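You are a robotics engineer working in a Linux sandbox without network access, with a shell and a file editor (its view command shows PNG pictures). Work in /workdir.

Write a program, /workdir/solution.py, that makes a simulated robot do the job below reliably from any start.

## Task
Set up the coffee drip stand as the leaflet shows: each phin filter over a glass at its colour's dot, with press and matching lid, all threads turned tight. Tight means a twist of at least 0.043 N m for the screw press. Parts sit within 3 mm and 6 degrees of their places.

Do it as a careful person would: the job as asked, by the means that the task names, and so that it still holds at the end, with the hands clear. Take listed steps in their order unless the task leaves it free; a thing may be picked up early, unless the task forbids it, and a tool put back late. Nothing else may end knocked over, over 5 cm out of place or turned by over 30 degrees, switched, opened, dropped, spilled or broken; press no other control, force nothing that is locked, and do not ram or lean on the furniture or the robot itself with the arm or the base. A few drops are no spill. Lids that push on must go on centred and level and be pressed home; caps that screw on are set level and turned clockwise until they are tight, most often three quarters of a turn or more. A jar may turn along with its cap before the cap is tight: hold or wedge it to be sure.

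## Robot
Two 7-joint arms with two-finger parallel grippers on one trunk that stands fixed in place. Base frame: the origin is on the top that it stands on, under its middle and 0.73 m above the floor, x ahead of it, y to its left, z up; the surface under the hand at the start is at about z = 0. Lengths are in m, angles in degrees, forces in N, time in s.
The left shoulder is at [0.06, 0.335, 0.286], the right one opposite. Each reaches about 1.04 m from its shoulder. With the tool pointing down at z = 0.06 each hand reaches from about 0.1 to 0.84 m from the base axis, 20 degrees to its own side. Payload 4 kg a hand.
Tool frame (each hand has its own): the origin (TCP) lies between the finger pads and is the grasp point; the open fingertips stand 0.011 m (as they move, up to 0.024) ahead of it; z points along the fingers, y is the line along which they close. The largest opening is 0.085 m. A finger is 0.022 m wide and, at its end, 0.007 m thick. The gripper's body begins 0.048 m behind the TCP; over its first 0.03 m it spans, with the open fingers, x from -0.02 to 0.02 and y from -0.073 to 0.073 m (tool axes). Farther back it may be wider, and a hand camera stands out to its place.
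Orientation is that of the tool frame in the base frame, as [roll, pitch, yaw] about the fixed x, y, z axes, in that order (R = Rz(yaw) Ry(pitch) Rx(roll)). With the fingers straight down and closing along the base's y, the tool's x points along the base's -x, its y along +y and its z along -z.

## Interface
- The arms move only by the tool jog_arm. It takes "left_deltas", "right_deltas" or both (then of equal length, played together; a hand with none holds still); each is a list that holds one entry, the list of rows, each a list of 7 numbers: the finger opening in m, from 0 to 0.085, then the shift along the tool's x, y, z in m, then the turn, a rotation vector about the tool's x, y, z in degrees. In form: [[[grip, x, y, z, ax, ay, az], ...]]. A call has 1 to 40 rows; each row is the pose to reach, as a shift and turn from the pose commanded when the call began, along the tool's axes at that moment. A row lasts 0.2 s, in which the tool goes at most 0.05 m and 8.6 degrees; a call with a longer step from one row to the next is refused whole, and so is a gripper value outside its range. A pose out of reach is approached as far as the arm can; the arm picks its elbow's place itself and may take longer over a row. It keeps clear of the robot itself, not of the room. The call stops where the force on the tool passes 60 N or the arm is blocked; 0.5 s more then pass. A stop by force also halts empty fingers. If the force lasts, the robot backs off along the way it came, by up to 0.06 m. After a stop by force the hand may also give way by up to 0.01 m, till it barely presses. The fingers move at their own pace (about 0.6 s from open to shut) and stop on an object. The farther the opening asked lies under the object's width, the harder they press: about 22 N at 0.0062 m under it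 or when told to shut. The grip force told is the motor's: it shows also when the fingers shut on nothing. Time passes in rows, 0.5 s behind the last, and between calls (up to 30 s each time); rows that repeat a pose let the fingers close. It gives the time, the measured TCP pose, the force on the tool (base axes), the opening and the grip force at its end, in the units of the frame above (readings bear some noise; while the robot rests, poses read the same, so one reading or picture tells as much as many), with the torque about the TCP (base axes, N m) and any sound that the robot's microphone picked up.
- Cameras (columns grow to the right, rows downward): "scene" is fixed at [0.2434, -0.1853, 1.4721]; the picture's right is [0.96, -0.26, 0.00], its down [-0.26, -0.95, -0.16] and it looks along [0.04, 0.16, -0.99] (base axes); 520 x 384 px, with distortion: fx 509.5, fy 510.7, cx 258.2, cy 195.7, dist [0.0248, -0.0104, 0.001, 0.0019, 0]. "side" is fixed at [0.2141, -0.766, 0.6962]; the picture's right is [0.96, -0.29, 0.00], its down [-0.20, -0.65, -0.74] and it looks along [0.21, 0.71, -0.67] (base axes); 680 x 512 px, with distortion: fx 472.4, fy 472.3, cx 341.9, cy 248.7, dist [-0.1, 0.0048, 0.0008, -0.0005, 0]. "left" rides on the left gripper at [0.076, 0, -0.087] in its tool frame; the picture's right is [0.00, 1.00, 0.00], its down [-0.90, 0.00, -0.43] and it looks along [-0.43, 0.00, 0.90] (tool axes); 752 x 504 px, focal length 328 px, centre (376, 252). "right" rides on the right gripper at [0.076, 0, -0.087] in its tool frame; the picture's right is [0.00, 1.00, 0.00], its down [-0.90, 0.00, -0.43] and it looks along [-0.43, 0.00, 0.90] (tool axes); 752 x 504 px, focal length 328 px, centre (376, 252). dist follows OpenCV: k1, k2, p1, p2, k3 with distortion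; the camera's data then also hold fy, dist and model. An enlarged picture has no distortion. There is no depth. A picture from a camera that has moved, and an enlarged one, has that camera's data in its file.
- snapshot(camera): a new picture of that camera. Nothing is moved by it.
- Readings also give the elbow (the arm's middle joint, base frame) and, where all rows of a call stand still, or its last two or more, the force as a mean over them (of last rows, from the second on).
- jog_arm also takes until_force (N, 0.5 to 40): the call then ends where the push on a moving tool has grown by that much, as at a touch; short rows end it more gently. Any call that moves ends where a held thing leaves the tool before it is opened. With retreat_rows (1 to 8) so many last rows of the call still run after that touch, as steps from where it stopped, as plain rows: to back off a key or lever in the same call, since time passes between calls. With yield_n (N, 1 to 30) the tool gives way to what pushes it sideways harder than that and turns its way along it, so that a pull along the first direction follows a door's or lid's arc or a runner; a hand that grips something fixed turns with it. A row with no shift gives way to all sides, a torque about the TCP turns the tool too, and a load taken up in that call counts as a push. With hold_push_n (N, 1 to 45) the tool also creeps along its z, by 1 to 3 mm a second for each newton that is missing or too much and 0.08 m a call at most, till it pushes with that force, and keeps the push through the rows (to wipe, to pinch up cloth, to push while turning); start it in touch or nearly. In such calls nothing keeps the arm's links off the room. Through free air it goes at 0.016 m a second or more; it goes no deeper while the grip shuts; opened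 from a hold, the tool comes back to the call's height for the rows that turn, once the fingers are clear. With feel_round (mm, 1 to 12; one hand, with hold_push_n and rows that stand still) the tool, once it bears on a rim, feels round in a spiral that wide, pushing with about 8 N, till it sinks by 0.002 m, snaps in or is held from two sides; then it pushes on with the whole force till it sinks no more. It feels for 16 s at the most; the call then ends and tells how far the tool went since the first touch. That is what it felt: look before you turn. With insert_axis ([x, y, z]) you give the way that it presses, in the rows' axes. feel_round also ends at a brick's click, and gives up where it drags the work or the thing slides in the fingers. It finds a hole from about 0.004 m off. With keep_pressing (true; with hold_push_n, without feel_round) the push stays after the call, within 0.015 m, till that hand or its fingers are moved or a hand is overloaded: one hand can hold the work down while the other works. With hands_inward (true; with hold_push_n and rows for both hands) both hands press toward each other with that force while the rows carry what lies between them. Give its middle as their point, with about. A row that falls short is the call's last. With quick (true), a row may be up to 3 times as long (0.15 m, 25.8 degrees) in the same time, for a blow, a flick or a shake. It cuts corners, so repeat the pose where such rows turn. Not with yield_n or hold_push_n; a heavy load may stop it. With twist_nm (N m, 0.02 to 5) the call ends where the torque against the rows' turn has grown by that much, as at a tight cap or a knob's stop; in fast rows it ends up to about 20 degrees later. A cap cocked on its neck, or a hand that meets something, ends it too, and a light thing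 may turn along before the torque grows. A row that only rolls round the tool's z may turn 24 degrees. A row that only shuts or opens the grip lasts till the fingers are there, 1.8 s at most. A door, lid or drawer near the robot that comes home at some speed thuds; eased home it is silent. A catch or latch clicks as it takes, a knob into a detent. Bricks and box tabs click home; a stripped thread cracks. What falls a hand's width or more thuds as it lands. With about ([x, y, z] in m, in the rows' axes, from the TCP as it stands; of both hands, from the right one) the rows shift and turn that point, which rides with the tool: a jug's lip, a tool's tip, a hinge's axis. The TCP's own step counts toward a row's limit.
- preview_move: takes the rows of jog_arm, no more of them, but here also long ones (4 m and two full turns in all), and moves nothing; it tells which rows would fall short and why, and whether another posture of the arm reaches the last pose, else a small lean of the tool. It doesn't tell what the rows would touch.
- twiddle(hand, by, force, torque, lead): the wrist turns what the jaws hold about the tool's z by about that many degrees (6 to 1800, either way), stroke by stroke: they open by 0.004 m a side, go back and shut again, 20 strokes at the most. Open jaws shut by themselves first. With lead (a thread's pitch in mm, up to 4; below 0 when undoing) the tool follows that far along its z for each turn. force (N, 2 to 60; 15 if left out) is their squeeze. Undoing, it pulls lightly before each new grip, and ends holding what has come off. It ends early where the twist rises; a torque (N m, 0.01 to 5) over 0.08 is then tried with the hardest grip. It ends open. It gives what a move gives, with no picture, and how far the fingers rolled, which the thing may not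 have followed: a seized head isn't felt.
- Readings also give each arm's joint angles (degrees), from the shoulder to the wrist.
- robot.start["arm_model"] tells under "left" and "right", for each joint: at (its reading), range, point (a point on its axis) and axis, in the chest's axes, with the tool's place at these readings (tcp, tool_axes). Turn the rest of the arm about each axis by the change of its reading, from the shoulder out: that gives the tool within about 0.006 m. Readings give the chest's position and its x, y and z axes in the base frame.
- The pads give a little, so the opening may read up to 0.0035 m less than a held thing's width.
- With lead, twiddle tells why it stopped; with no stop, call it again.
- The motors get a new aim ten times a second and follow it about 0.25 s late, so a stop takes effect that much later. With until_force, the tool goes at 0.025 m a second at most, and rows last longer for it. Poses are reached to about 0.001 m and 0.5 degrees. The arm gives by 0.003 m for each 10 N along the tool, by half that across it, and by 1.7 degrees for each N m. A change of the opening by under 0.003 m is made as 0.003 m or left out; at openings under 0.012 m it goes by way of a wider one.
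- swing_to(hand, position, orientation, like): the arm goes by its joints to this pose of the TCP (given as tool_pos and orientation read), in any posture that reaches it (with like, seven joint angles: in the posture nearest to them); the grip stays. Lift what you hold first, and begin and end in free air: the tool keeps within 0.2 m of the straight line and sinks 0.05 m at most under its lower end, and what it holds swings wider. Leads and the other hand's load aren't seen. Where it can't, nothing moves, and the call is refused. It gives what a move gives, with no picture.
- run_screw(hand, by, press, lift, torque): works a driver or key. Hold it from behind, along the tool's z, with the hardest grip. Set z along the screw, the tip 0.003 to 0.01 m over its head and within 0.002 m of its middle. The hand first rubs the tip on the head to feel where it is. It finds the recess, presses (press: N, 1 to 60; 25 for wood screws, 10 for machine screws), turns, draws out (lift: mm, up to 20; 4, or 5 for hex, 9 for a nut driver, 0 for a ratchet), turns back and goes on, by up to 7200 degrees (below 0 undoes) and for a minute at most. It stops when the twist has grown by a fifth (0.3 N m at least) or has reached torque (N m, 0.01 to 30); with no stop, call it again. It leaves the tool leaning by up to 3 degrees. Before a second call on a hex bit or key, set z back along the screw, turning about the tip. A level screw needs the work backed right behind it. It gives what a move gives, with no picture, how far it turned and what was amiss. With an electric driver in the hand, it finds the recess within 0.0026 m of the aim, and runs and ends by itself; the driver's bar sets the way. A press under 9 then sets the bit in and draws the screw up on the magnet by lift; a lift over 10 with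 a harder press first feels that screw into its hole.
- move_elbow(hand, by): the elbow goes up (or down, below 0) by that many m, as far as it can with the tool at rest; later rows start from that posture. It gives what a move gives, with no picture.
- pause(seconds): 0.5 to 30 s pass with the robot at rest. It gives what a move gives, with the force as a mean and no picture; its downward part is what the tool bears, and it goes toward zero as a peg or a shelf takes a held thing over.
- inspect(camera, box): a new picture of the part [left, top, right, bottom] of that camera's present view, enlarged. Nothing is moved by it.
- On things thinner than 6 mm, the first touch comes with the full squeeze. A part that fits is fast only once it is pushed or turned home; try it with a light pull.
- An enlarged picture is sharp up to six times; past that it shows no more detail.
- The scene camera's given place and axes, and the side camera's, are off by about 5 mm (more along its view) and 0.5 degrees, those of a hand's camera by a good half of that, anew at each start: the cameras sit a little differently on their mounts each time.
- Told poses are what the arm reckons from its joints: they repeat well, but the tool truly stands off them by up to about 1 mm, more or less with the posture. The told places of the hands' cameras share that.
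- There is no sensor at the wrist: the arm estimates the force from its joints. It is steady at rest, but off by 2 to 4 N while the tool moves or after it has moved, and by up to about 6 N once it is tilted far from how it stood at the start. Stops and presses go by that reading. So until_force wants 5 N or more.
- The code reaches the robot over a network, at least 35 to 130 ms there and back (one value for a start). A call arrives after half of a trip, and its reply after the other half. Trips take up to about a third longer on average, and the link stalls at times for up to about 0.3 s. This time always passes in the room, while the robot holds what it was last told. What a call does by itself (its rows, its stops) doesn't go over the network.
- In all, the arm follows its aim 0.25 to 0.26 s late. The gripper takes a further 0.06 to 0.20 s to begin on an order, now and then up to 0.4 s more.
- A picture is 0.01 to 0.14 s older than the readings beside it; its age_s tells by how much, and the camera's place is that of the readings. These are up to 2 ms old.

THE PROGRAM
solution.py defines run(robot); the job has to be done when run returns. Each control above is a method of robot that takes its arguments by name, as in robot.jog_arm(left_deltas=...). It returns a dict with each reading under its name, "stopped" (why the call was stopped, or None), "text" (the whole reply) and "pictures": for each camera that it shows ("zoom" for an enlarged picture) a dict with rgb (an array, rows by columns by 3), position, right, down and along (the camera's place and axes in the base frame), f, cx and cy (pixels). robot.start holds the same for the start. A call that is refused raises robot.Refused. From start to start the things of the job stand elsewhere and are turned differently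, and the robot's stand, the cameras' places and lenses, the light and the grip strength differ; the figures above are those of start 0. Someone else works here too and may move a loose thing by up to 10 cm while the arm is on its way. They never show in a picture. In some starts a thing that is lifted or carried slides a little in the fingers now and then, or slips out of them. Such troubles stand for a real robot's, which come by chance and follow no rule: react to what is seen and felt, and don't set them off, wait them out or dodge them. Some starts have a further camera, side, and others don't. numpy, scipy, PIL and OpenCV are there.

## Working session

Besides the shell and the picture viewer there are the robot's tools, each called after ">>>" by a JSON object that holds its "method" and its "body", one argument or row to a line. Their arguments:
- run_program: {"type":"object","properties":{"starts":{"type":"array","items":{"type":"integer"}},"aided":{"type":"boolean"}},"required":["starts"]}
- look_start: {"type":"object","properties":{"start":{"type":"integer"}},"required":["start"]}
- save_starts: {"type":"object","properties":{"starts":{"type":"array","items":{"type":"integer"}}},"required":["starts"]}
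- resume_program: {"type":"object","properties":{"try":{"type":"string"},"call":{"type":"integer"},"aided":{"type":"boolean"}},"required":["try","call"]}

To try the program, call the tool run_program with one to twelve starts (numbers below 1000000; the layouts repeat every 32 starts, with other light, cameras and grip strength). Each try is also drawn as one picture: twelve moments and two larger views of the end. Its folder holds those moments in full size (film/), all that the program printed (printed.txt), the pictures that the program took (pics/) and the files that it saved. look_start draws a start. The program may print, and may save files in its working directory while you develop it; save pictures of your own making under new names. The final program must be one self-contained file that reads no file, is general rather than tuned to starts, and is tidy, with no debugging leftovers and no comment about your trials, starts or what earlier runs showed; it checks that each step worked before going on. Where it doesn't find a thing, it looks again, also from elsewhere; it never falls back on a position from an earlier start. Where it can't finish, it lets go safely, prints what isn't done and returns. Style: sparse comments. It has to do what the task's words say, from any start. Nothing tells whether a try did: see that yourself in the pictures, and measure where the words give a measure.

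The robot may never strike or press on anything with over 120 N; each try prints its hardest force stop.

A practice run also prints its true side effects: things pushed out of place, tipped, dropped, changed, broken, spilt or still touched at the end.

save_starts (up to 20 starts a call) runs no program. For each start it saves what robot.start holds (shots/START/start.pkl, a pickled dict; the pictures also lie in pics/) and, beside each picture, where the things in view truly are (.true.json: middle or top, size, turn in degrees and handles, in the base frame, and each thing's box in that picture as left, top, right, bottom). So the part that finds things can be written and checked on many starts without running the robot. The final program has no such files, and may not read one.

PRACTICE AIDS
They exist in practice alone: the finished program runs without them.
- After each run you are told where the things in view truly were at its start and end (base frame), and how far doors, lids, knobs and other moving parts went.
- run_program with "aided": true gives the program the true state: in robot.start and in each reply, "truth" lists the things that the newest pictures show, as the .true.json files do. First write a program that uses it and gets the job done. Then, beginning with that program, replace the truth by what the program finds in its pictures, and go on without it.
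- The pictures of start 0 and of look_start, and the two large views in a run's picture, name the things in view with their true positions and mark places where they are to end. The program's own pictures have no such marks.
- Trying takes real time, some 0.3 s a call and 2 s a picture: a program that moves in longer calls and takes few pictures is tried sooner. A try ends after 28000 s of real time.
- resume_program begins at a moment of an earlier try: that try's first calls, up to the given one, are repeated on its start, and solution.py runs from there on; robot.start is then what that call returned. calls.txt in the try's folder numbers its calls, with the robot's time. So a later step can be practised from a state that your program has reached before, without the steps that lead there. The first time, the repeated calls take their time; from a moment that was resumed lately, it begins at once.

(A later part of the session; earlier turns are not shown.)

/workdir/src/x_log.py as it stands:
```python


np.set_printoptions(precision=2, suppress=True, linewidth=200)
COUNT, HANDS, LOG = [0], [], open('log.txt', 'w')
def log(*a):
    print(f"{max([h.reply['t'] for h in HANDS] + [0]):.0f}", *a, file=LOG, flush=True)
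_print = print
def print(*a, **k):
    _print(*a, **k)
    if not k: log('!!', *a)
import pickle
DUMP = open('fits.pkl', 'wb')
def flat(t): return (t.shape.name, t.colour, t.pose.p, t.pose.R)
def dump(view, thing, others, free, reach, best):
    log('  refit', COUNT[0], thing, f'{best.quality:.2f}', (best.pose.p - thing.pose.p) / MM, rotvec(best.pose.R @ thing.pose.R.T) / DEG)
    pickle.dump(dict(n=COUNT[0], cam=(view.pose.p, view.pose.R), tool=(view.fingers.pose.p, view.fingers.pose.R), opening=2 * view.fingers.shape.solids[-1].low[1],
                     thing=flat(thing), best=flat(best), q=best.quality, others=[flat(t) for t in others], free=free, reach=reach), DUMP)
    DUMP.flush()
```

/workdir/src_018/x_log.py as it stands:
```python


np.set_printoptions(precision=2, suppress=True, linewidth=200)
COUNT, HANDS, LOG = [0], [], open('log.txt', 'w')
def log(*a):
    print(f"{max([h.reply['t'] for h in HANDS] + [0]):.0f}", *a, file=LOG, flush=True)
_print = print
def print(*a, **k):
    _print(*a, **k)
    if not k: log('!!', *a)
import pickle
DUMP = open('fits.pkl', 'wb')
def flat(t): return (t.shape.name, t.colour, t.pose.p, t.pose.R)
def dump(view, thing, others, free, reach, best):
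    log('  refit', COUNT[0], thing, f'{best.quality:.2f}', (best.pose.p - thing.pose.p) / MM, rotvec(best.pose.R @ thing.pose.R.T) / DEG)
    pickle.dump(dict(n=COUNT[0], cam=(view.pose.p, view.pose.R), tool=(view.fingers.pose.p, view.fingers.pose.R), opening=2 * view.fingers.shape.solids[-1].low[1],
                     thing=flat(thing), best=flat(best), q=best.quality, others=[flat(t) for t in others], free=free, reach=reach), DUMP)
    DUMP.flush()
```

```bash
cd /workdir; ls src dev; wc -l src/*; cat dev/build.py; cat dev/ed.py
```

```text
dev:
M0.pkl
base0.py
build.py
ed.py
lib.py
meas.py
mont.py
show.py
t1.py
t10.py
t11.py
t12.py
t13.py
t14.py
t15.py
t16.py
t17.py
t18.py
t19.py
t2.py
t20.py
t21.py
t22.py
t23.py
t24.py
t3.py
t4.py
t5.py
t6.py
t7.py
t8.py
t9.py
vis0.py

src:
a_geometry.py
b_vision.py
c_hand.py
d_job.py
x_log.py
y_res.py
z_drop.py
z_exp1.py
z_exp2.py
z_exp3.py
z_exp4.py
z_leave.py
z_noscrew.py
  270 src/a_geometry.py
  214 src/b_vision.py
  156 src/c_hand.py
  505 src/d_job.py
   18 src/x_log.py
   19 src/y_res.py
   23 src/z_drop.py
   32 src/z_exp1.py
   27 src/z_exp2.py
   25 src/z_exp3.py
   22 src/z_exp4.py
   24 src/z_leave.py
    5 src/z_noscrew.py
 1340 total
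import sys,re
# build.py [final] : concatenates the sources; 'final' strips the debug lines
src=''.join(open(f'/workdir/src/{n}.py').read() for n in('a_geometry','b_vision','c_hand','d_job'))
if 'final' in sys.argv: src=''.join(l for l in src.splitlines(True) if not l.rstrip().endswith('#D'))
else:
    src+=open('/workdir/src/x_log.py').read().replace('_print = print','import builtins; _print = builtins.print')
    for a in sys.argv[1:]: src+=open(f'/workdir/src/{a}.py').read()
open('/workdir/solution.py','w').write(src)
compile(src,'s','exec')
def sub(p,a,b):
    s=open(p).read(); assert s.count(a)==1,(p,a,s.count(a)); open(p,'w').write(s.replace(a,b))
def between(p,a,b,new):
    s=open(p).read(); i=s.index(a); j=s.index(b,i); open(p,'w').write(s[:i]+new+s[j:])
A,B,C,D=('/workdir/src/'+n+'.py' for n in('a_geometry','b_vision','c_hand','d_job'))
```

```bash
cd /workdir; cat src/a_*.py
```

```text
"""Sets up the phin coffee drip stand in the leaflet's order: glasses, shelf, phins, presses, lids.

Things are found by fitting models of their edges to the pictures of the hand cameras.
"""
from functools import cached_property
from itertools import permutations, product

import cv2
import numpy as np
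from scipy import ndimage
from scipy.spatial.transform import Rotation

MM = 0.001
DEG = np.pi / 180
UP = np.array([0.0, 0.0, 1.0])


class Trouble(Exception):
    """A step didn't work. lost: a thing whose place is now unknown."""

    def __init__(self, why, lost=None):
        super().__init__(why)
        self.lost = lost


def unit(v):
    return v / np.maximum(np.linalg.norm(v, axis=-1, keepdims=True), 1e-12)


def turn(vector):
    return Rotation.from_rotvec(vector).as_matrix()


def rotvec(matrix):
    return Rotation.from_matrix(matrix).as_rotvec()


def spin(angle):
    return turn(angle * UP)


def wrap(angle):
    return (angle + np.pi) % (2 * np.pi) - np.pi


def swing(a, b):
    """The shortest turn that takes direction a to b, as a rotation vector."""
    axis = np.cross(a, b)
    return unit(axis) * np.arctan2(np.linalg.norm(axis), a @ b)


class Pose:
    def __init__(self, p=(0, 0, 0), R=np.eye(3)):
        self.p, self.R = np.array(p, float), np.array(R, float)

    def __matmul__(self, other):
        return Pose(self.to_world(other.p), self.R @ other.R)

    def inv(self):
        return Pose(-self.p @ self.R, self.R.T)

    def to_world(self, points):
        return np.asarray(points) @ self.R.T + self.p

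    def to_local(self, points):
        return (np.asarray(points) - self.p) @ self.R

    def raised(self, height):
        return Pose(self.p + height * UP, self.R)

    def levelled(self, z):
        return Pose((*self.p[:2], z), turn(swing(self.axis, UP)) @ self.R)

    @property
    def axis(self):
        return self.R[:, 2]

    @property
    def tilt(self):
        return np.arccos(np.clip(self.R[2, 2], -1, 1))


# Edges are rows of a point and its tangent.

def ring(radius, z, x=0.0, y=0.0):
    n = int(np.clip(radius / MM * 2.5, 12, 64))
    a = (np.arange(n) + 0.5) * 2 * np.pi / n
    return np.c_[x + radius * np.cos(a), y + radius * np.sin(a), np.full(n, z), -np.sin(a), np.cos(a), np.zeros(n)]


def line(a, b):
    a, b = np.array(a, float), np.array(b, float)
    n = max(2, int(np.linalg.norm(b - a) / (3 * MM)))
    return np.c_[a + np.outer((np.arange(n) + 0.5) / n, b - a), np.tile(unit(b - a), (n, 1))]


class Lathe:
    """A solid of revolution, by its (radius, height) profile in mm.

    rings: the corners of the profile that show as circles; walls: its pieces that show as outlines.
    """

    def __init__(self, profile, rings, walls, x=0.0):
        self.profile, self.at = np.array(profile) * MM, np.array([x, 0, 0])
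        self.rings = np.vstack([ring(*self.profile[i]) for i in rings])
        self.outline = np.vstack([ring(r, z, x) for r, z in self.profile])
        self.walls = walls

    def edges(self, eye):
        eye, found = eye - self.at, [self.rings]
        for i in self.walls:
            (r0, z0), (r1, z1) = self.profile[i:i + 2]
            c = (r0 + (r1 - r0) * (eye[2] - z0) / (z1 - z0)) / max(np.hypot(*eye[:2]), 1e-6)
            if abs(c) < 0.9:
                for a in np.arctan2(eye[1], eye[0]) + np.arccos(c) * np.array([1, -1]):
                    found.append(line((r0 * np.cos(a), r0 * np.sin(a), z0), (r1 * np.cos(a), r1 * np.sin(a), z1)))
        return np.vstack(found) + np.r_[self.at, 0, 0, 0]

    def hides(self, points, eye):
        p, d = (points - self.at)[:, None], unit(eye - points)[:, None]
        (r0, z0), (r1, z1) = self.profile[:-1].T, self.profile[1:].T
        dz = np.where(z1 == z0, 0.01 * MM, z1 - z0)
        k = (r1 - r0) / dz
        r, dr = r0 + k * (p[..., 2] - z0), k * d[..., 2]
        a = d[..., 0] ** 2 + d[..., 1] ** 2 - dr ** 2 + 1e-12
        b = p[..., 0] * d[..., 0] + p[..., 1] * d[..., 1] - r * dr
        disc = b * b - a * (p[..., 0] ** 2 + p[..., 1] ** 2 - r * r)
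        t = (np.array([1, -1])[:, None, None] * np.sqrt(np.abs(disc)) - b) / a
        s = (p[..., 2] + t * d[..., 2] - z0) / dz
        return ((disc > 0) & (t > 0.4 * MM) & (s >= 0) & (s <= 1)).any(axis=(0, 2))

    def gap(self, points):
        p = (points - self.at)[..., None, :]
        (r0, z0), (r1, z1) = self.profile[:-1].T, self.profile[1:].T
        out = np.hypot(p[..., 0], p[..., 1]) - np.maximum(r0, r1)
        over = np.abs(p[..., 2] - (z0 + z1) / 2) - np.abs(z1 - z0) / 2
        return np.hypot(np.maximum(out, 0), np.maximum(over, 0)).min(axis=-1)


class Block:
    """A box between two corners in mm, with round holes (x, radius) through it and flat marks on top."""

    def __init__(self, low, high, holes=(), marks=()):
        self.low, self.high = np.minimum(low, high) * MM, np.maximum(low, high) * MM
        self.holes, self.marks = np.array(holes) * MM, np.array(marks) * MM

    @cached_property
    def outline(self):
        (x0, y0, z0), (x1, y1, z1) = self.low, self.high
        corners = [(x0, y0), (x1, y0), (x1, y1), (x0, y1)]
        found = [line((*corners[i - 1], z), (*corners[i], z)) for i in range(4) for z in (z0, z1)]
        found += [ring(r, z, x) for x, r in self.holes for z in (z0, z1)]
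        return np.vstack(found + [ring(r, z1, x, y) for x, y, r in self.marks])

    def edges(self, eye):
        return self.outline

    def hides(self, points, eye):
        d = unit(eye - points) + 1e-12
        t = np.stack([(self.low - points) / d, (self.high - points) / d])
        enter, leave = np.maximum(t.min(axis=0).max(axis=1), 0), t.max(axis=0).min(axis=1)
        hidden = leave > enter + 0.2 * MM
        for x, r in self.holes:
            ends = points + np.stack([enter, leave])[..., None] * d
            hidden &= np.hypot(ends[..., 0] - x, ends[..., 1]).max(axis=0) > r + 0.01 * MM
        return hidden

    def gap(self, points):
        return np.linalg.norm(points - np.clip(points, self.low, self.high), axis=-1)

    def skin(self):
        """Points all over the box's faces."""
        grid = [np.linspace(a, b, int((b - a) / 0.012) + 2) for a, b in zip(self.low, self.high)]
        points = np.stack(np.meshgrid(*grid), axis=-1).reshape(-1, 3)
        return points[(np.isclose(points, self.low) | np.isclose(points, self.high)).any(axis=1)]


class Shape:
    """In mm and degrees. size: half length and height; grip: the width gripped and the height that the fingertips
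    go down to; lying: the tilt when it lies on its side, and the width and height at which it is then gripped;
    paint: a ring that shows its colour."""

    def __init__(self, name, solids, size=(0, 0), grip=(0, 0), lying=(0, 0, 0), paint=None):
        self.name, self.solids, self.paint = name, solids, paint
        self.radius, self.height = np.array(size) * MM
        self.width, self.tips = np.array(grip) * MM
        self.lying, self.waist, self.waist_height = np.array(lying) * (DEG, MM, MM)
        self.round = isinstance(solids[0], Lathe)

    def resting(self, place, tilt=0.0, heading=0.0):
        """The pose in which it rests on a place, tilted toward a heading."""
        thing = Thing(self, Pose(R=spin(heading) @ turn([0, tilt, 0])))
        return Pose(place - np.r_[thing.middle[:2], thing.span[0]], thing.pose.R)


class Thing:
    def __init__(self, shape, pose, colour=None):
        self.shape, self.pose, self.colour, self.quality = shape, pose, colour, 0.0

    def __str__(self):
        return f'{self.colour or ""} {self.shape.name}'.strip()

    @property
    def middle(self):
        return self.pose.to_world(UP * self.shape.height / 2)

    @property
    def toppled(self):
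        return self.pose.tilt > 50 * DEG

    @property
    def span(self):
        """The heights of its lowest and its highest point."""
        heights = self.pose.to_world(np.vstack([s.outline for s in self.shape.solids])[:, :3])[:, 2]
        return heights.min(), heights.max()

    def hides(self, points, eye):
        points, eye = self.pose.to_local(points), self.pose.to_local(eye)
        return np.any([s.hides(points, eye) for s in self.shape.solids], axis=0)

    def gap(self, points):
        points = self.pose.to_local(points)
        return np.min([s.gap(points) for s in self.shape.solids], axis=0)

    def edges(self, eye, others=()):
        """Points and tangents of the edges that can be seen from eye."""
        edges = np.vstack([s.edges(self.pose.to_local(eye)) for s in self.shape.solids])
        points, tangents = self.pose.to_world(edges[:, :3]), edges[:, 3:] @ self.pose.R.T
        for thing in (self, *(other for other in others if other.shape is not GLASS)):
            seen = ~thing.hides(points, eye)
            points, tangents = points[seen], tangents[seen]
        return points, tangents


PITCH, DOT_Y, BASE_TOP, POST_X = 80 * MM, -41 * MM, 18 * MM, 126 * MM
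STAND = Shape('stand', [
    Block((-140, -52, 0), (140, 52, 18), marks=[(x, y, r) for x in (-80, 0, 80) for y, r in ((0, 26.8), (-41, 7.9))]),
    *(Lathe([(7.5, 18), (7.5, 98), (3.9, 98), (3.9, 113), (2, 118), (0, 118)], [1, 4], [0, 2], x)
      for x in (-POST_X, POST_X))], (150, 118))
SHELF = Shape('shelf', [Block((-140, -28, 0), (140, 28, 12), [(-126, 4.7), (-80, 20.9), (0, 20.9), (80, 20.9), (126, 4.7)])],
              (143, 12), (56, 0.5))
GLASS = Shape('glass', [Lathe([(0, 1), (25.3, 1), (28.9, 71.5), (25.9, 71.5)], [1, 2, 3], [1])],
              (29, 72), (57, 41), (87, 55, 42))
PHIN = Shape('phin', [Lathe([(0, 0), (19.5, 0), (19.5, 8), (37, 8), (37, 10.3), (27.1, 13.7), (27.1, 59), (27.5, 60.4),
                             (26.7, 62), (24.6, 62), (24.5, 14.3), (0, 14.3)], [3, 4, 5, 7, 8, 9, 10], [5])],
             (37, 62), (55, 30), (101, 54, 40), paint=(26, 60))
PRESS = Shape('press', [Lathe([(0, 0), (22.7, 0), (22.7, 3), (5.5, 3), (5.5, 39.4), (9.1, 39.4), (9.1, 51), (8, 52), (0, 52)],
                              [1, 2, 3, 5, 6, 7], [3, 5])], (23, 52), (18, 41), (106, 18, 42))
LID = Shape('lid', [Lathe([(0, 0), (31, 0), (31, 7.8), (17.5, 23.7), (7, 23.7), (7, 35), (5.5, 37), (0, 37)],
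                          [1, 2, 3, 5], [2, 4])], (31, 37), (14, 26), (131, 62, 4), paint=(21, 20))


def fingertip(opening):
    """How far the fingertips stand ahead of the TCP: they swing on links."""
    return 0.024 - 0.057 + np.sqrt(0.057 ** 2 - max(opening / 2 - 0.005, 0) ** 2)


def gripper(opening):
    half, tip = opening / 2 / MM, fingertip(opening) / MM
    blocks = [Block((-20, -60 - half / 3, -90), (20, 60 + half / 3, -48))]
    for side in (-1, 1):
        blocks += [Block((-11.5, side * half, tip - 38), (11.5, side * (half + 7), tip)),
                   Block((-10, side * (half + 7), tip - 38), (10, side * (half + 12.5), tip - 5)),
                   Block((-15, side * half, -48), (15, side * (half + 33), tip - 39))]
    return Shape('gripper', blocks)


CAMERA = Pose((0.076, 0, -0.087), np.array([(0, 1, 0), (-0.9026, 0, -0.4305), (-0.4305, 0, 0.9026)]).T)
WRIST = np.vstack([Block((-54, -38, -170), (40, 38, -84)).skin(), Block((40, -16, -170), (99, 16, -82)).skin(),
                   Block((-50, -50, -350), (50, 50, -170)).skin()[::3]])
```

```bash
cd /workdir; cat src/b_*.py src/c_*.py
```

```text
HUES = {'red': 355, 'gold': 42, 'blue': 218}
BINS = 12


class View:
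    def __init__(self, picture, mount, fingers):
        self.told = fingers.pose @ CAMERA
        self.pose, self.fingers = self.told @ mount, fingers
        self.f, self.centre = picture['f'], np.array([picture['cx'], picture['cy']]) - 0.5
        self.rgb = cv2.GaussianBlur(picture['rgb'].astype(np.float32), (0, 0), 0.8)
        self.size = np.array(self.rgb.shape[1::-1])

    def project(self, points):
        d = self.pose.to_local(points)
        return self.centre + self.f * d[..., :2] / np.maximum(d[..., 2:], MM)

    def on_level(self, uv, z):
        rays = np.c_[(uv - self.centre) / self.f, np.ones(len(uv))] @ self.pose.R.T
        return self.pose.p + rays * (z - self.pose.p[2]) / np.minimum(rays[:, 2:], -1e-3)

    def inside(self, uv):
        return ((uv > 3) & (uv < self.size - 4)).all(axis=-1)

    def shows(self, points):
        return self.inside(self.project(points)) & ~self.fingers.hides(points, self.pose.p)

    def scale(self, point):
        """Pixels per metre at a point."""
        return self.f / max(self.pose.to_local(point)[2], 0.05)

    def sample(self, uv):
        uv = uv.astype(np.float32)
        return cv2.remap(self.rgb, uv[..., 0], uv[..., 1], cv2.INTER_LINEAR, borderMode=cv2.BORDER_REPLICATE)

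    def normals(self, points, tangents):
        uv = self.project(points)
        return uv, unit(self.project(points + 0.1 * MM * tangents) - uv)[..., ::-1] * [1, -1]

    def crossings(self, uv, normals, reach):
        """Offsets and strengths of the picture's edges along each normal."""
        steps = np.arange(-reach - 2, reach + 3)
        path, side = uv[:, None] + steps[:, None] * normals[:, None], normals[:, None, ::-1] * [1, -1]
        before, on, after = (self.sample(path + k * side) for k in (-1.5, 0, 1.5))
        colour = (before + on + after) / 3
        slope = np.linalg.norm(colour[:, 2:] - colour[:, :-2], axis=2) / 2
        askew = np.linalg.norm(after - before, axis=2)[:, 2:-2] / 3
        a, b, c = slope[:, :-2], slope[:, 1:-1], slope[:, 2:]
        peak = (b > a) & (b >= c)
        offsets = steps[2:-2] + peak * (a - c) / np.minimum(2 * (a - 2 * b + c), -1e-6)
        return offsets, peak * b ** 2 / (b ** 2 + 16 + (3 * askew) ** 2)

    @cached_property
    def edge_maps(self):
        """For each direction, how much more edge there is near each pixel than in the other directions."""
        gx, gy = (cv2.Sobel(self.rgb, -1, *order) / 8 for order in ((1, 0), (0, 1)))
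        c, s = (cv2.GaussianBlur(m.sum(axis=2), (0, 0), 0.7) for m in (gx * gx - gy * gy, 2 * gx * gy))
        power, angle = np.hypot(c, s), np.arctan2(s, c)
        maps = [power / (power + 16) * np.exp(4 * (np.cos(angle - 2 * np.pi * k / BINS) - 1)) for k in range(BINS)]
        maps = np.array([cv2.GaussianBlur(cv2.dilate(m.astype(np.float32), np.ones((3, 3))), (0, 0), 0.8) for m in maps])
        maps -= maps.mean(axis=0)
        maps[:, [0, -1]] = maps[:, :, [0, -1]] = 0
        return maps

    def match(self, points, tangents, shifts):
        """A rough score for each shift of a set of edges."""
        normals = self.normals(points + shifts.mean(axis=0), tangents)[1]
        bins = np.round(np.arctan2(normals[:, 1], normals[:, 0]) / np.pi * BINS).astype(int) % BINS
        uv = np.clip(np.round(self.project(points + shifts[:, None])), 0, self.size - 1).astype(int)
        return self.edge_maps[bins, uv[..., 1], uv[..., 0]].sum(axis=1) / max(len(points), 1)

    def colour(self, points):
        """The name of the paint that most of the points show, or None."""
        points = points[self.shows(points)]
        if len(points) < 4:
            return None
        hue, saturation, _ = cv2.cvtColor(self.sample(self.project(points)[None]) / 255, cv2.COLOR_RGB2HSV)[0].T
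        votes = {name: np.mean((np.abs((hue - h + 180) % 360 - 180) < 22) & (saturation > 0.2)) for name, h in HUES.items()}
        best = max(votes, key=votes.get)
        return best if votes[best] > 0.5 else None


def freedom(across, up, tilt, yaw=0.0):
    """How far a pose may be off, along and about the thing's own axes, from mm and degrees."""
    return np.r_[np.broadcast_to(across, 2) * MM, up * MM, np.broadcast_to(tilt, 2) * DEG, yaw * DEG] + 1e-7


def fit(views, thing, free, reach, others=(), mount=None):
    """Moves thing.pose to where its edges meet those in the views, up to reach away.

    Returns the share of its edges that are then met. A camera mount, if given, is fitted as well.
    """
    prior = np.r_[free, freedom(6, 6, 0.8, 0.8) if mount else np.full(6, 1e-9)]
    pivot, total = Pose(UP * thing.shape.tips), np.zeros(12)
    scale = max(view.scale(thing.middle) for view in views)
    first, sharp = max(reach * scale, 4), max(0.8, 0.2 * MM * scale)
    for span in np.ceil(np.geomspace(first, 4 * sharp, 4)).astype(int):
        frame, rows, wanted = thing.pose @ pivot, [], 0
        for view in views:
            points, tangents = thing.edges(view.pose.p, [view.fingers, *others])
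            uv, normals = view.normals(points, tangents)
            ok = view.inside(uv)
            wanted += 0.25 * len(thing.edges(view.pose.p)[0])
            if ok.any():
                d, q, normals = view.pose.to_local(points[ok]), frame.to_local(points[ok]), normals[ok]
                g = view.f / d[:, 2:] * np.c_[normals, -(normals * d[:, :2]).sum(axis=1) / d[:, 2]]
                h = g @ view.pose.R.T @ frame.R
                rows.append((np.c_[h, np.cross(q, h), -g, -np.cross(d, g)], *view.crossings(uv[ok], normals, span)))
        if not rows:
            return 0.0
        jacobian, offsets, strengths = map(np.vstack, zip(*rows))
        step = np.zeros(12)
        for blur in np.geomspace(span / 2, max(sharp, span / 8), 8):
            pull = strengths * np.exp(-0.5 * ((offsets - (jacobian @ step)[:, None]) / blur) ** 2)
            mass = pull.sum(axis=1) + 1e-9
            weighted = jacobian.T * mass / (mass + 0.15) / (2 * blur) ** 2
            step = np.linalg.solve(weighted @ jacobian + np.diag(prior ** -2),
                                   weighted @ ((pull * offsets).sum(axis=1) / mass) - total / prior ** 2)
        total += step
        thing.pose = frame @ Pose(step[:3], turn(step[3:6])) @ pivot.inv()
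        if mount:
            mount.p, mount.R = mount.to_world(step[6:9]), mount.R @ turn(step[9:])
            for view in views:
                view.pose = view.told @ mount
    met = np.abs(offsets - (jacobian @ step)[:, None]) < 1.5 * sharp
    return np.minimum(2 * (strengths * met).max(axis=1), 1).sum() / max(len(met), wanted)


def scan(view, edges_at, z, count):
    """The best scores and places for a set of edges on level z. edges_at(place) gives them, as seen there."""
    step, n = 2 / view.scale(view.on_level(view.centre[None], z)[0]), 30
    xs, ys = np.arange(0.0, 0.7, step * n), np.arange(-0.65, 0.65, step * n)
    cells = (np.arange(n) - (n - 1) / 2) * step
    shifts = np.stack(np.meshgrid(cells, cells, 0, indexing='ij'), axis=-1).reshape(-1, 3)
    scores, places = np.zeros((len(xs), n, len(ys), n)), np.zeros((len(xs), n, len(ys), n, 3))
    for i, j in np.ndindex(len(xs), len(ys)):
        place = np.array([xs[i], ys[j], z])
        places[i, :, j] = (place + shifts).reshape(n, n, 3)
        seen = view.shows(place + shifts)
        if seen.any():
            scores[i, :, j] = (seen * view.match(*edges_at(place), shifts)).reshape(n, n)
    scores = scores.reshape(len(xs) * n, -1)
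    peaks = np.flatnonzero((scores == ndimage.maximum_filter(scores, 7)) & (scores > 0.08))
    best = peaks[np.argsort(-scores.ravel()[peaks])][:count]
    return zip(scores.ravel()[best], places.reshape(-1, 3)[best])


def rows_of_rings(view, shape, radius, y, levels):
    """Poses of a board, from pairs of its three rings."""
    def circle(place):
        edges = ring(radius, 0)
        return edges[:, :3] + place, edges[:, 3:]

    places = [place for z in levels for _, place in scan(view, circle, z, 24 if len(levels) == 1 else 12)]
    poses = []
    for a, b in permutations(places, 2):
        (dx, dy, dz), length = b - a, np.linalg.norm(b - a)
        for first, steps in ((-1, 1), (0, 1), (-1, 2)):
            if abs(length - steps * PITCH) < 4 * MM * steps and abs(dz) < 0.6 * length:
                pair = Pose((a + b) / 2, spin(np.arctan2(dy, dx)) @ turn([0, -np.arcsin(dz / length), 0]))
                poses.append(pair @ Pose((-(first + steps / 2) * PITCH, -y, -shape.solids[0].high[2])))
    return [(view.match(*Thing(shape, pose).edges(view.pose.p), np.zeros((1, 3)))[0], pose) for pose in poses]


def read_colour(view, thing):
    edges = ring(*np.array(thing.shape.paint) * MM)
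    return view.colour(thing.pose.to_world(edges[:, :3]))


def candidates(view, shape, fallen):
    """Rough poses for a shape: upright on the table or a tray, or wherever it may have fallen."""
    if shape is STAND:
        scored = rows_of_rings(view, shape, 8 * MM, DOT_Y, [BASE_TOP])
    elif shape is SHELF:
        scored = rows_of_rings(view, shape, 21 * MM, 0, np.arange(12, 135, 13) * MM if fallen else [23 * MM])
    else:
        ways, scored = [(4, 0, 0)], []
        if fallen:
            ways += [(z, 0, 0) for z in (20, 105, 130, 160)] + [(3, 25 * DEG, h * DEG) for h in range(0, 360, 45)]
            ways += [(3, shape.lying, h * DEG) for h in range(0, 360, 12)]
        for z, tilt, heading in ways:
            pose = shape.resting(np.zeros(3), tilt, heading)
            found = scan(view, lambda p: Thing(shape, Pose(p) @ pose).edges(view.pose.p), z * MM, 4 if fallen else 10)
            scored += [(score, Pose(place) @ pose) for score, place in found]
    return [pose for _, pose in sorted(scored, key=lambda pair: -pair[0])]


def detect(views, shape, others=(), fallen=False):
    """Things of a shape that all the views show, the best match first."""
    free = {STAND: freedom(4, 5, 0.7, 3), SHELF: freedom(6, 8, (8, 4), 3)}.get(shape, freedom(3, 4, 8 if fallen else 3))
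    rivals = [other for other in others if not (fallen and shape is PRESS and other.shape is PHIN)]
    found = []
    for view in views:
        tries = 40 if fallen else 10
        for pose in candidates(view, shape, fallen):
            thing = Thing(shape, pose)
            known = rivals + [t for t in found if t.quality > 0.7]
            if any(other.gap(thing.middle) == 0 for other in known) or not all(v.shows(thing.middle[None])[0] for v in views):
                continue
            fit([view], thing, free * [1, 1, 1 if fallen else 0.1, 1, 1, 1], 4 * MM if shape.round else 8 * MM, others)
            thing.quality = fit(views, thing, free, 6 * MM, others)
            thing.colour = read_colour(view, thing) if shape.paint else None
            if thing.quality > (0.5 if shape in (GLASS, PRESS) else 0.66) and (thing.colour or not shape.paint):
                found.append(thing)
            tries -= 1
            if not tries:
                break
    kept = []
    for thing in sorted(found, key=lambda t: -t.quality):
        near = kept + [other for other in rivals if shape.round and other.shape.round]
        if all(np.linalg.norm(thing.middle - other.middle) > 1.2 * shape.radius for other in near):
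            kept.append(thing)
    return kept


FLIP = np.diag([-1.0, 1, -1])
TOOL_LENGTH, SHORTEST, LONGEST = 0.31, 0.258, 0.715
MAST = np.array([0.02, 0.0])


def pointing_down(yaw, lean=0.0):
    """A tool orientation. The camera looks toward yaw, and the wrist leans to the camera's side."""
    return spin(yaw) @ turn([0, -lean, 0]) @ FLIP


class Hand:
    def __init__(self, robot, name):
        self.robot, self.name, self.side = robot, name, 1 if name == 'left' else -1
        self.shoulder = np.add(robot.start['chest position'], robot.start['arm_model'][name]['point'][1])
        self.mount = Pose()
        self.load = self.held = self.gripped = None
        self.parked = False
        self.note(robot.start)
        self.grip = min(self.opening, 0.085)

    def note(self, reply):
        key = self.name + '_'
        self.pose = Pose(reply[key + 'tool_pos'],
                         Rotation.from_euler('xyz', reply[key + 'orientation'], degrees=True).as_matrix())
        self.opening, self.joints = reply[key + 'gripper_width'], np.array(reply[key + 'joint angles']) * DEG
        self.force = np.array(reply[key + 'force'])
        self.reply = reply  #D
        if self.load:
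            self.load.pose = self.pose @ self.held
            if self.opening < self.gripped - 7 * MM:
                thing, self.load = self.load, None
                raise Trouble(f'the {thing} slipped out of the fingers', thing)
        return reply['stopped']

    def take(self, thing):
        self.load, self.held, self.gripped = thing, self.pose.inv() @ thing.pose, self.opening

    def wrist(self, pose):
        return pose.p - TOOL_LENGTH * pose.axis - self.shoulder

    def bearing(self, pose):
        x, y, _ = self.wrist(pose)
        return np.arctan2(y, x)

    def roll(self, pose):
        """About how far the last joint is from the middle of its range."""
        level = turn(swing(pose.axis, -UP)) @ pose.R
        return wrap(np.arctan2(level[1, 0], level[0, 0]) - self.bearing(pose))

    def upright(self, place, roll=0.0):
        return Pose(place, pointing_down(self.bearing(Pose(place, FLIP)) + np.pi + roll))

    def margin(self, pose):
        """How far a pose lies within the arm's reach, with the arm clear of the mast."""
        wrist, mast = self.wrist(pose), MAST - self.shoulder[:2]
        nearest = wrist[:2] * np.clip(mast @ wrist[:2] / (wrist[:2] @ wrist[:2]), 0, 1)
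        length = np.linalg.norm(wrist)
        return min(length - SHORTEST, LONGEST - length, np.linalg.norm(nearest - mast) - 0.12)

    def reaches(self, pose):
        return pose.axis[2] < -0.5 and self.margin(pose) > 0 and abs(self.roll(pose)) < 120 * DEG

    def play(self, rows, **options):
        """Runs rows of jog_arm and returns why they stopped, if they did."""
        self.parked = False
        stopped = self.note(self.robot.jog_arm(**{self.name + '_deltas': [np.array(rows).tolist()]}, **options))
        if stopped and 'until_force' not in options: log('STOP', stopped, self.opening, self.pose.p, self.reply['text'][-200:] if 0 else self.reply.get('sound'))  #D
        return stopped

    def jog(self, poses, **options):
        for i in range(0, len(poses), 40):
            steps = [self.pose.inv() @ pose for pose in poses[i:i + 40]]
            stopped = self.play([np.r_[self.grip, s.p, rotvec(s.R) / DEG] for s in steps], **options)
            if stopped:
                return stopped
        return None

    def route(self, *goals, step=0.045):
        """Poses through the goals, turning the way round that the last joint allows."""
        last_joint = -self.side * self.joints[6]
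        a, roll, poses = self.pose, last_joint + wrap(self.roll(self.pose) - last_joint), []
        for b in goals:
            lean_a, lean_b = swing(-UP, a.axis), swing(-UP, b.axis)
            yaw_a, yaw_b = roll + self.bearing(a) + np.pi, self.roll(b) + self.bearing(b) + np.pi
            turning = abs(yaw_b - yaw_a) + np.linalg.norm(lean_b - lean_a)
            n = int(max(np.linalg.norm(b.p - a.p) / step, turning / (8.3 * DEG))) + 1
            for t in np.arange(1, n + 1) / n:
                poses.append(Pose(a.p + t * (b.p - a.p),
                                  turn(lean_a + t * (lean_b - lean_a)) @ pointing_down(yaw_a + t * (yaw_b - yaw_a))))
            a, roll = b, self.roll(b)
        return poses

    def move(self, *goals, step=0.045):
        for _ in range(2):
            stopped = self.jog(self.route(*goals, step=step))
            if stopped:
                raise Trouble(f'the {self.name} arm stopped: {stopped}')
            goals, off = goals[-1:], goals[-1].inv() @ self.pose
            if np.linalg.norm(off.p) < 3 * MM and np.linalg.norm(rotvec(off.R)) < 1.5 * DEG:
                return
            log('short', off.p / MM, rotvec(off.R) / DEG, self.joints / DEG, self.reply['text'][-300:])  #D
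        raise Trouble(f'the {self.name} arm fell short')

    def settle(self, goal):
        """Moves, and takes out what is left of the move's error."""
        self.move(goal)
        for _ in range(3):
            off = goal.inv() @ self.pose
            if np.linalg.norm(off.p[:2]) < 0.3 * MM and np.linalg.norm(rotvec(off.R)) < 0.25 * DEG:
                return
            self.jog(self.route(goal))

    def feel(self, goal, step, force=7):
        """Goes toward the goal; true if it touched something on the way."""
        return bool(self.jog(self.route(goal, step=step), until_force=force))

    def set_grip(self, opening):
        self.grip = float(np.clip(opening, 0, 0.085))
        self.play([[self.grip, 0, 0, 0, 0, 0, 0]])

    def rise(self, level):
        if self.pose.p[2] < level - 3 * MM:
            self.move(self.pose.raised(level - self.pose.p[2]))

    def park(self):
        """Goes out to its own side, in a posture with room for every joint."""
        if not self.parked:
            self.rise(0.32)
            place = Pose((0.3, self.side * 0.5, 0.32), FLIP)
            bearing = self.bearing(place) / DEG
            try:
                self.note(self.robot.swing_to(hand=self.name, position=place.p.tolist(), orientation=[180, 0, bearing],
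                                              like=[-self.side * bearing, 0, 0, 110, 0, 70, 0]))
            except self.robot.Refused:
                self.move(self.upright(place.p))
            self.parked = True

    def look(self, *things):
        """A picture, enlarged to show the things if some are given."""
        reply = None
        if things:
            camera = self.pose @ CAMERA @ self.mount
            d = camera.to_local(np.vstack([thing.edges(camera.p)[0] for thing in things]))
            whole = self.robot.start['pictures'][self.name]
            size = np.array(whole['rgb'].shape[1::-1])
            uv = np.clip((whole['cx'], whole['cy']) + whole['f'] * d[:, :2] / np.maximum(d[:, 2:], 0.02), 0, size)
            part = size * max(((np.ptp(uv, axis=0) + 60) / size).max(), 0.3) if len(uv) else size
            if part[0] < 0.9 * size[0]:
                corner = np.clip((uv.min(axis=0) + uv.max(axis=0) - part) / 2, 0, size - part)
                reply = self.robot.inspect(camera=self.name, box=np.r_[corner, corner + part].astype(int).tolist())
        reply = reply or self.robot.snapshot(camera=self.name)
        picture = reply['pictures'].get('zoom') or reply['pictures'][self.name]
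        COUNT[0] += 1  #D
        return View(picture, self.mount, Thing(gripper(self.opening), self.pose))
```

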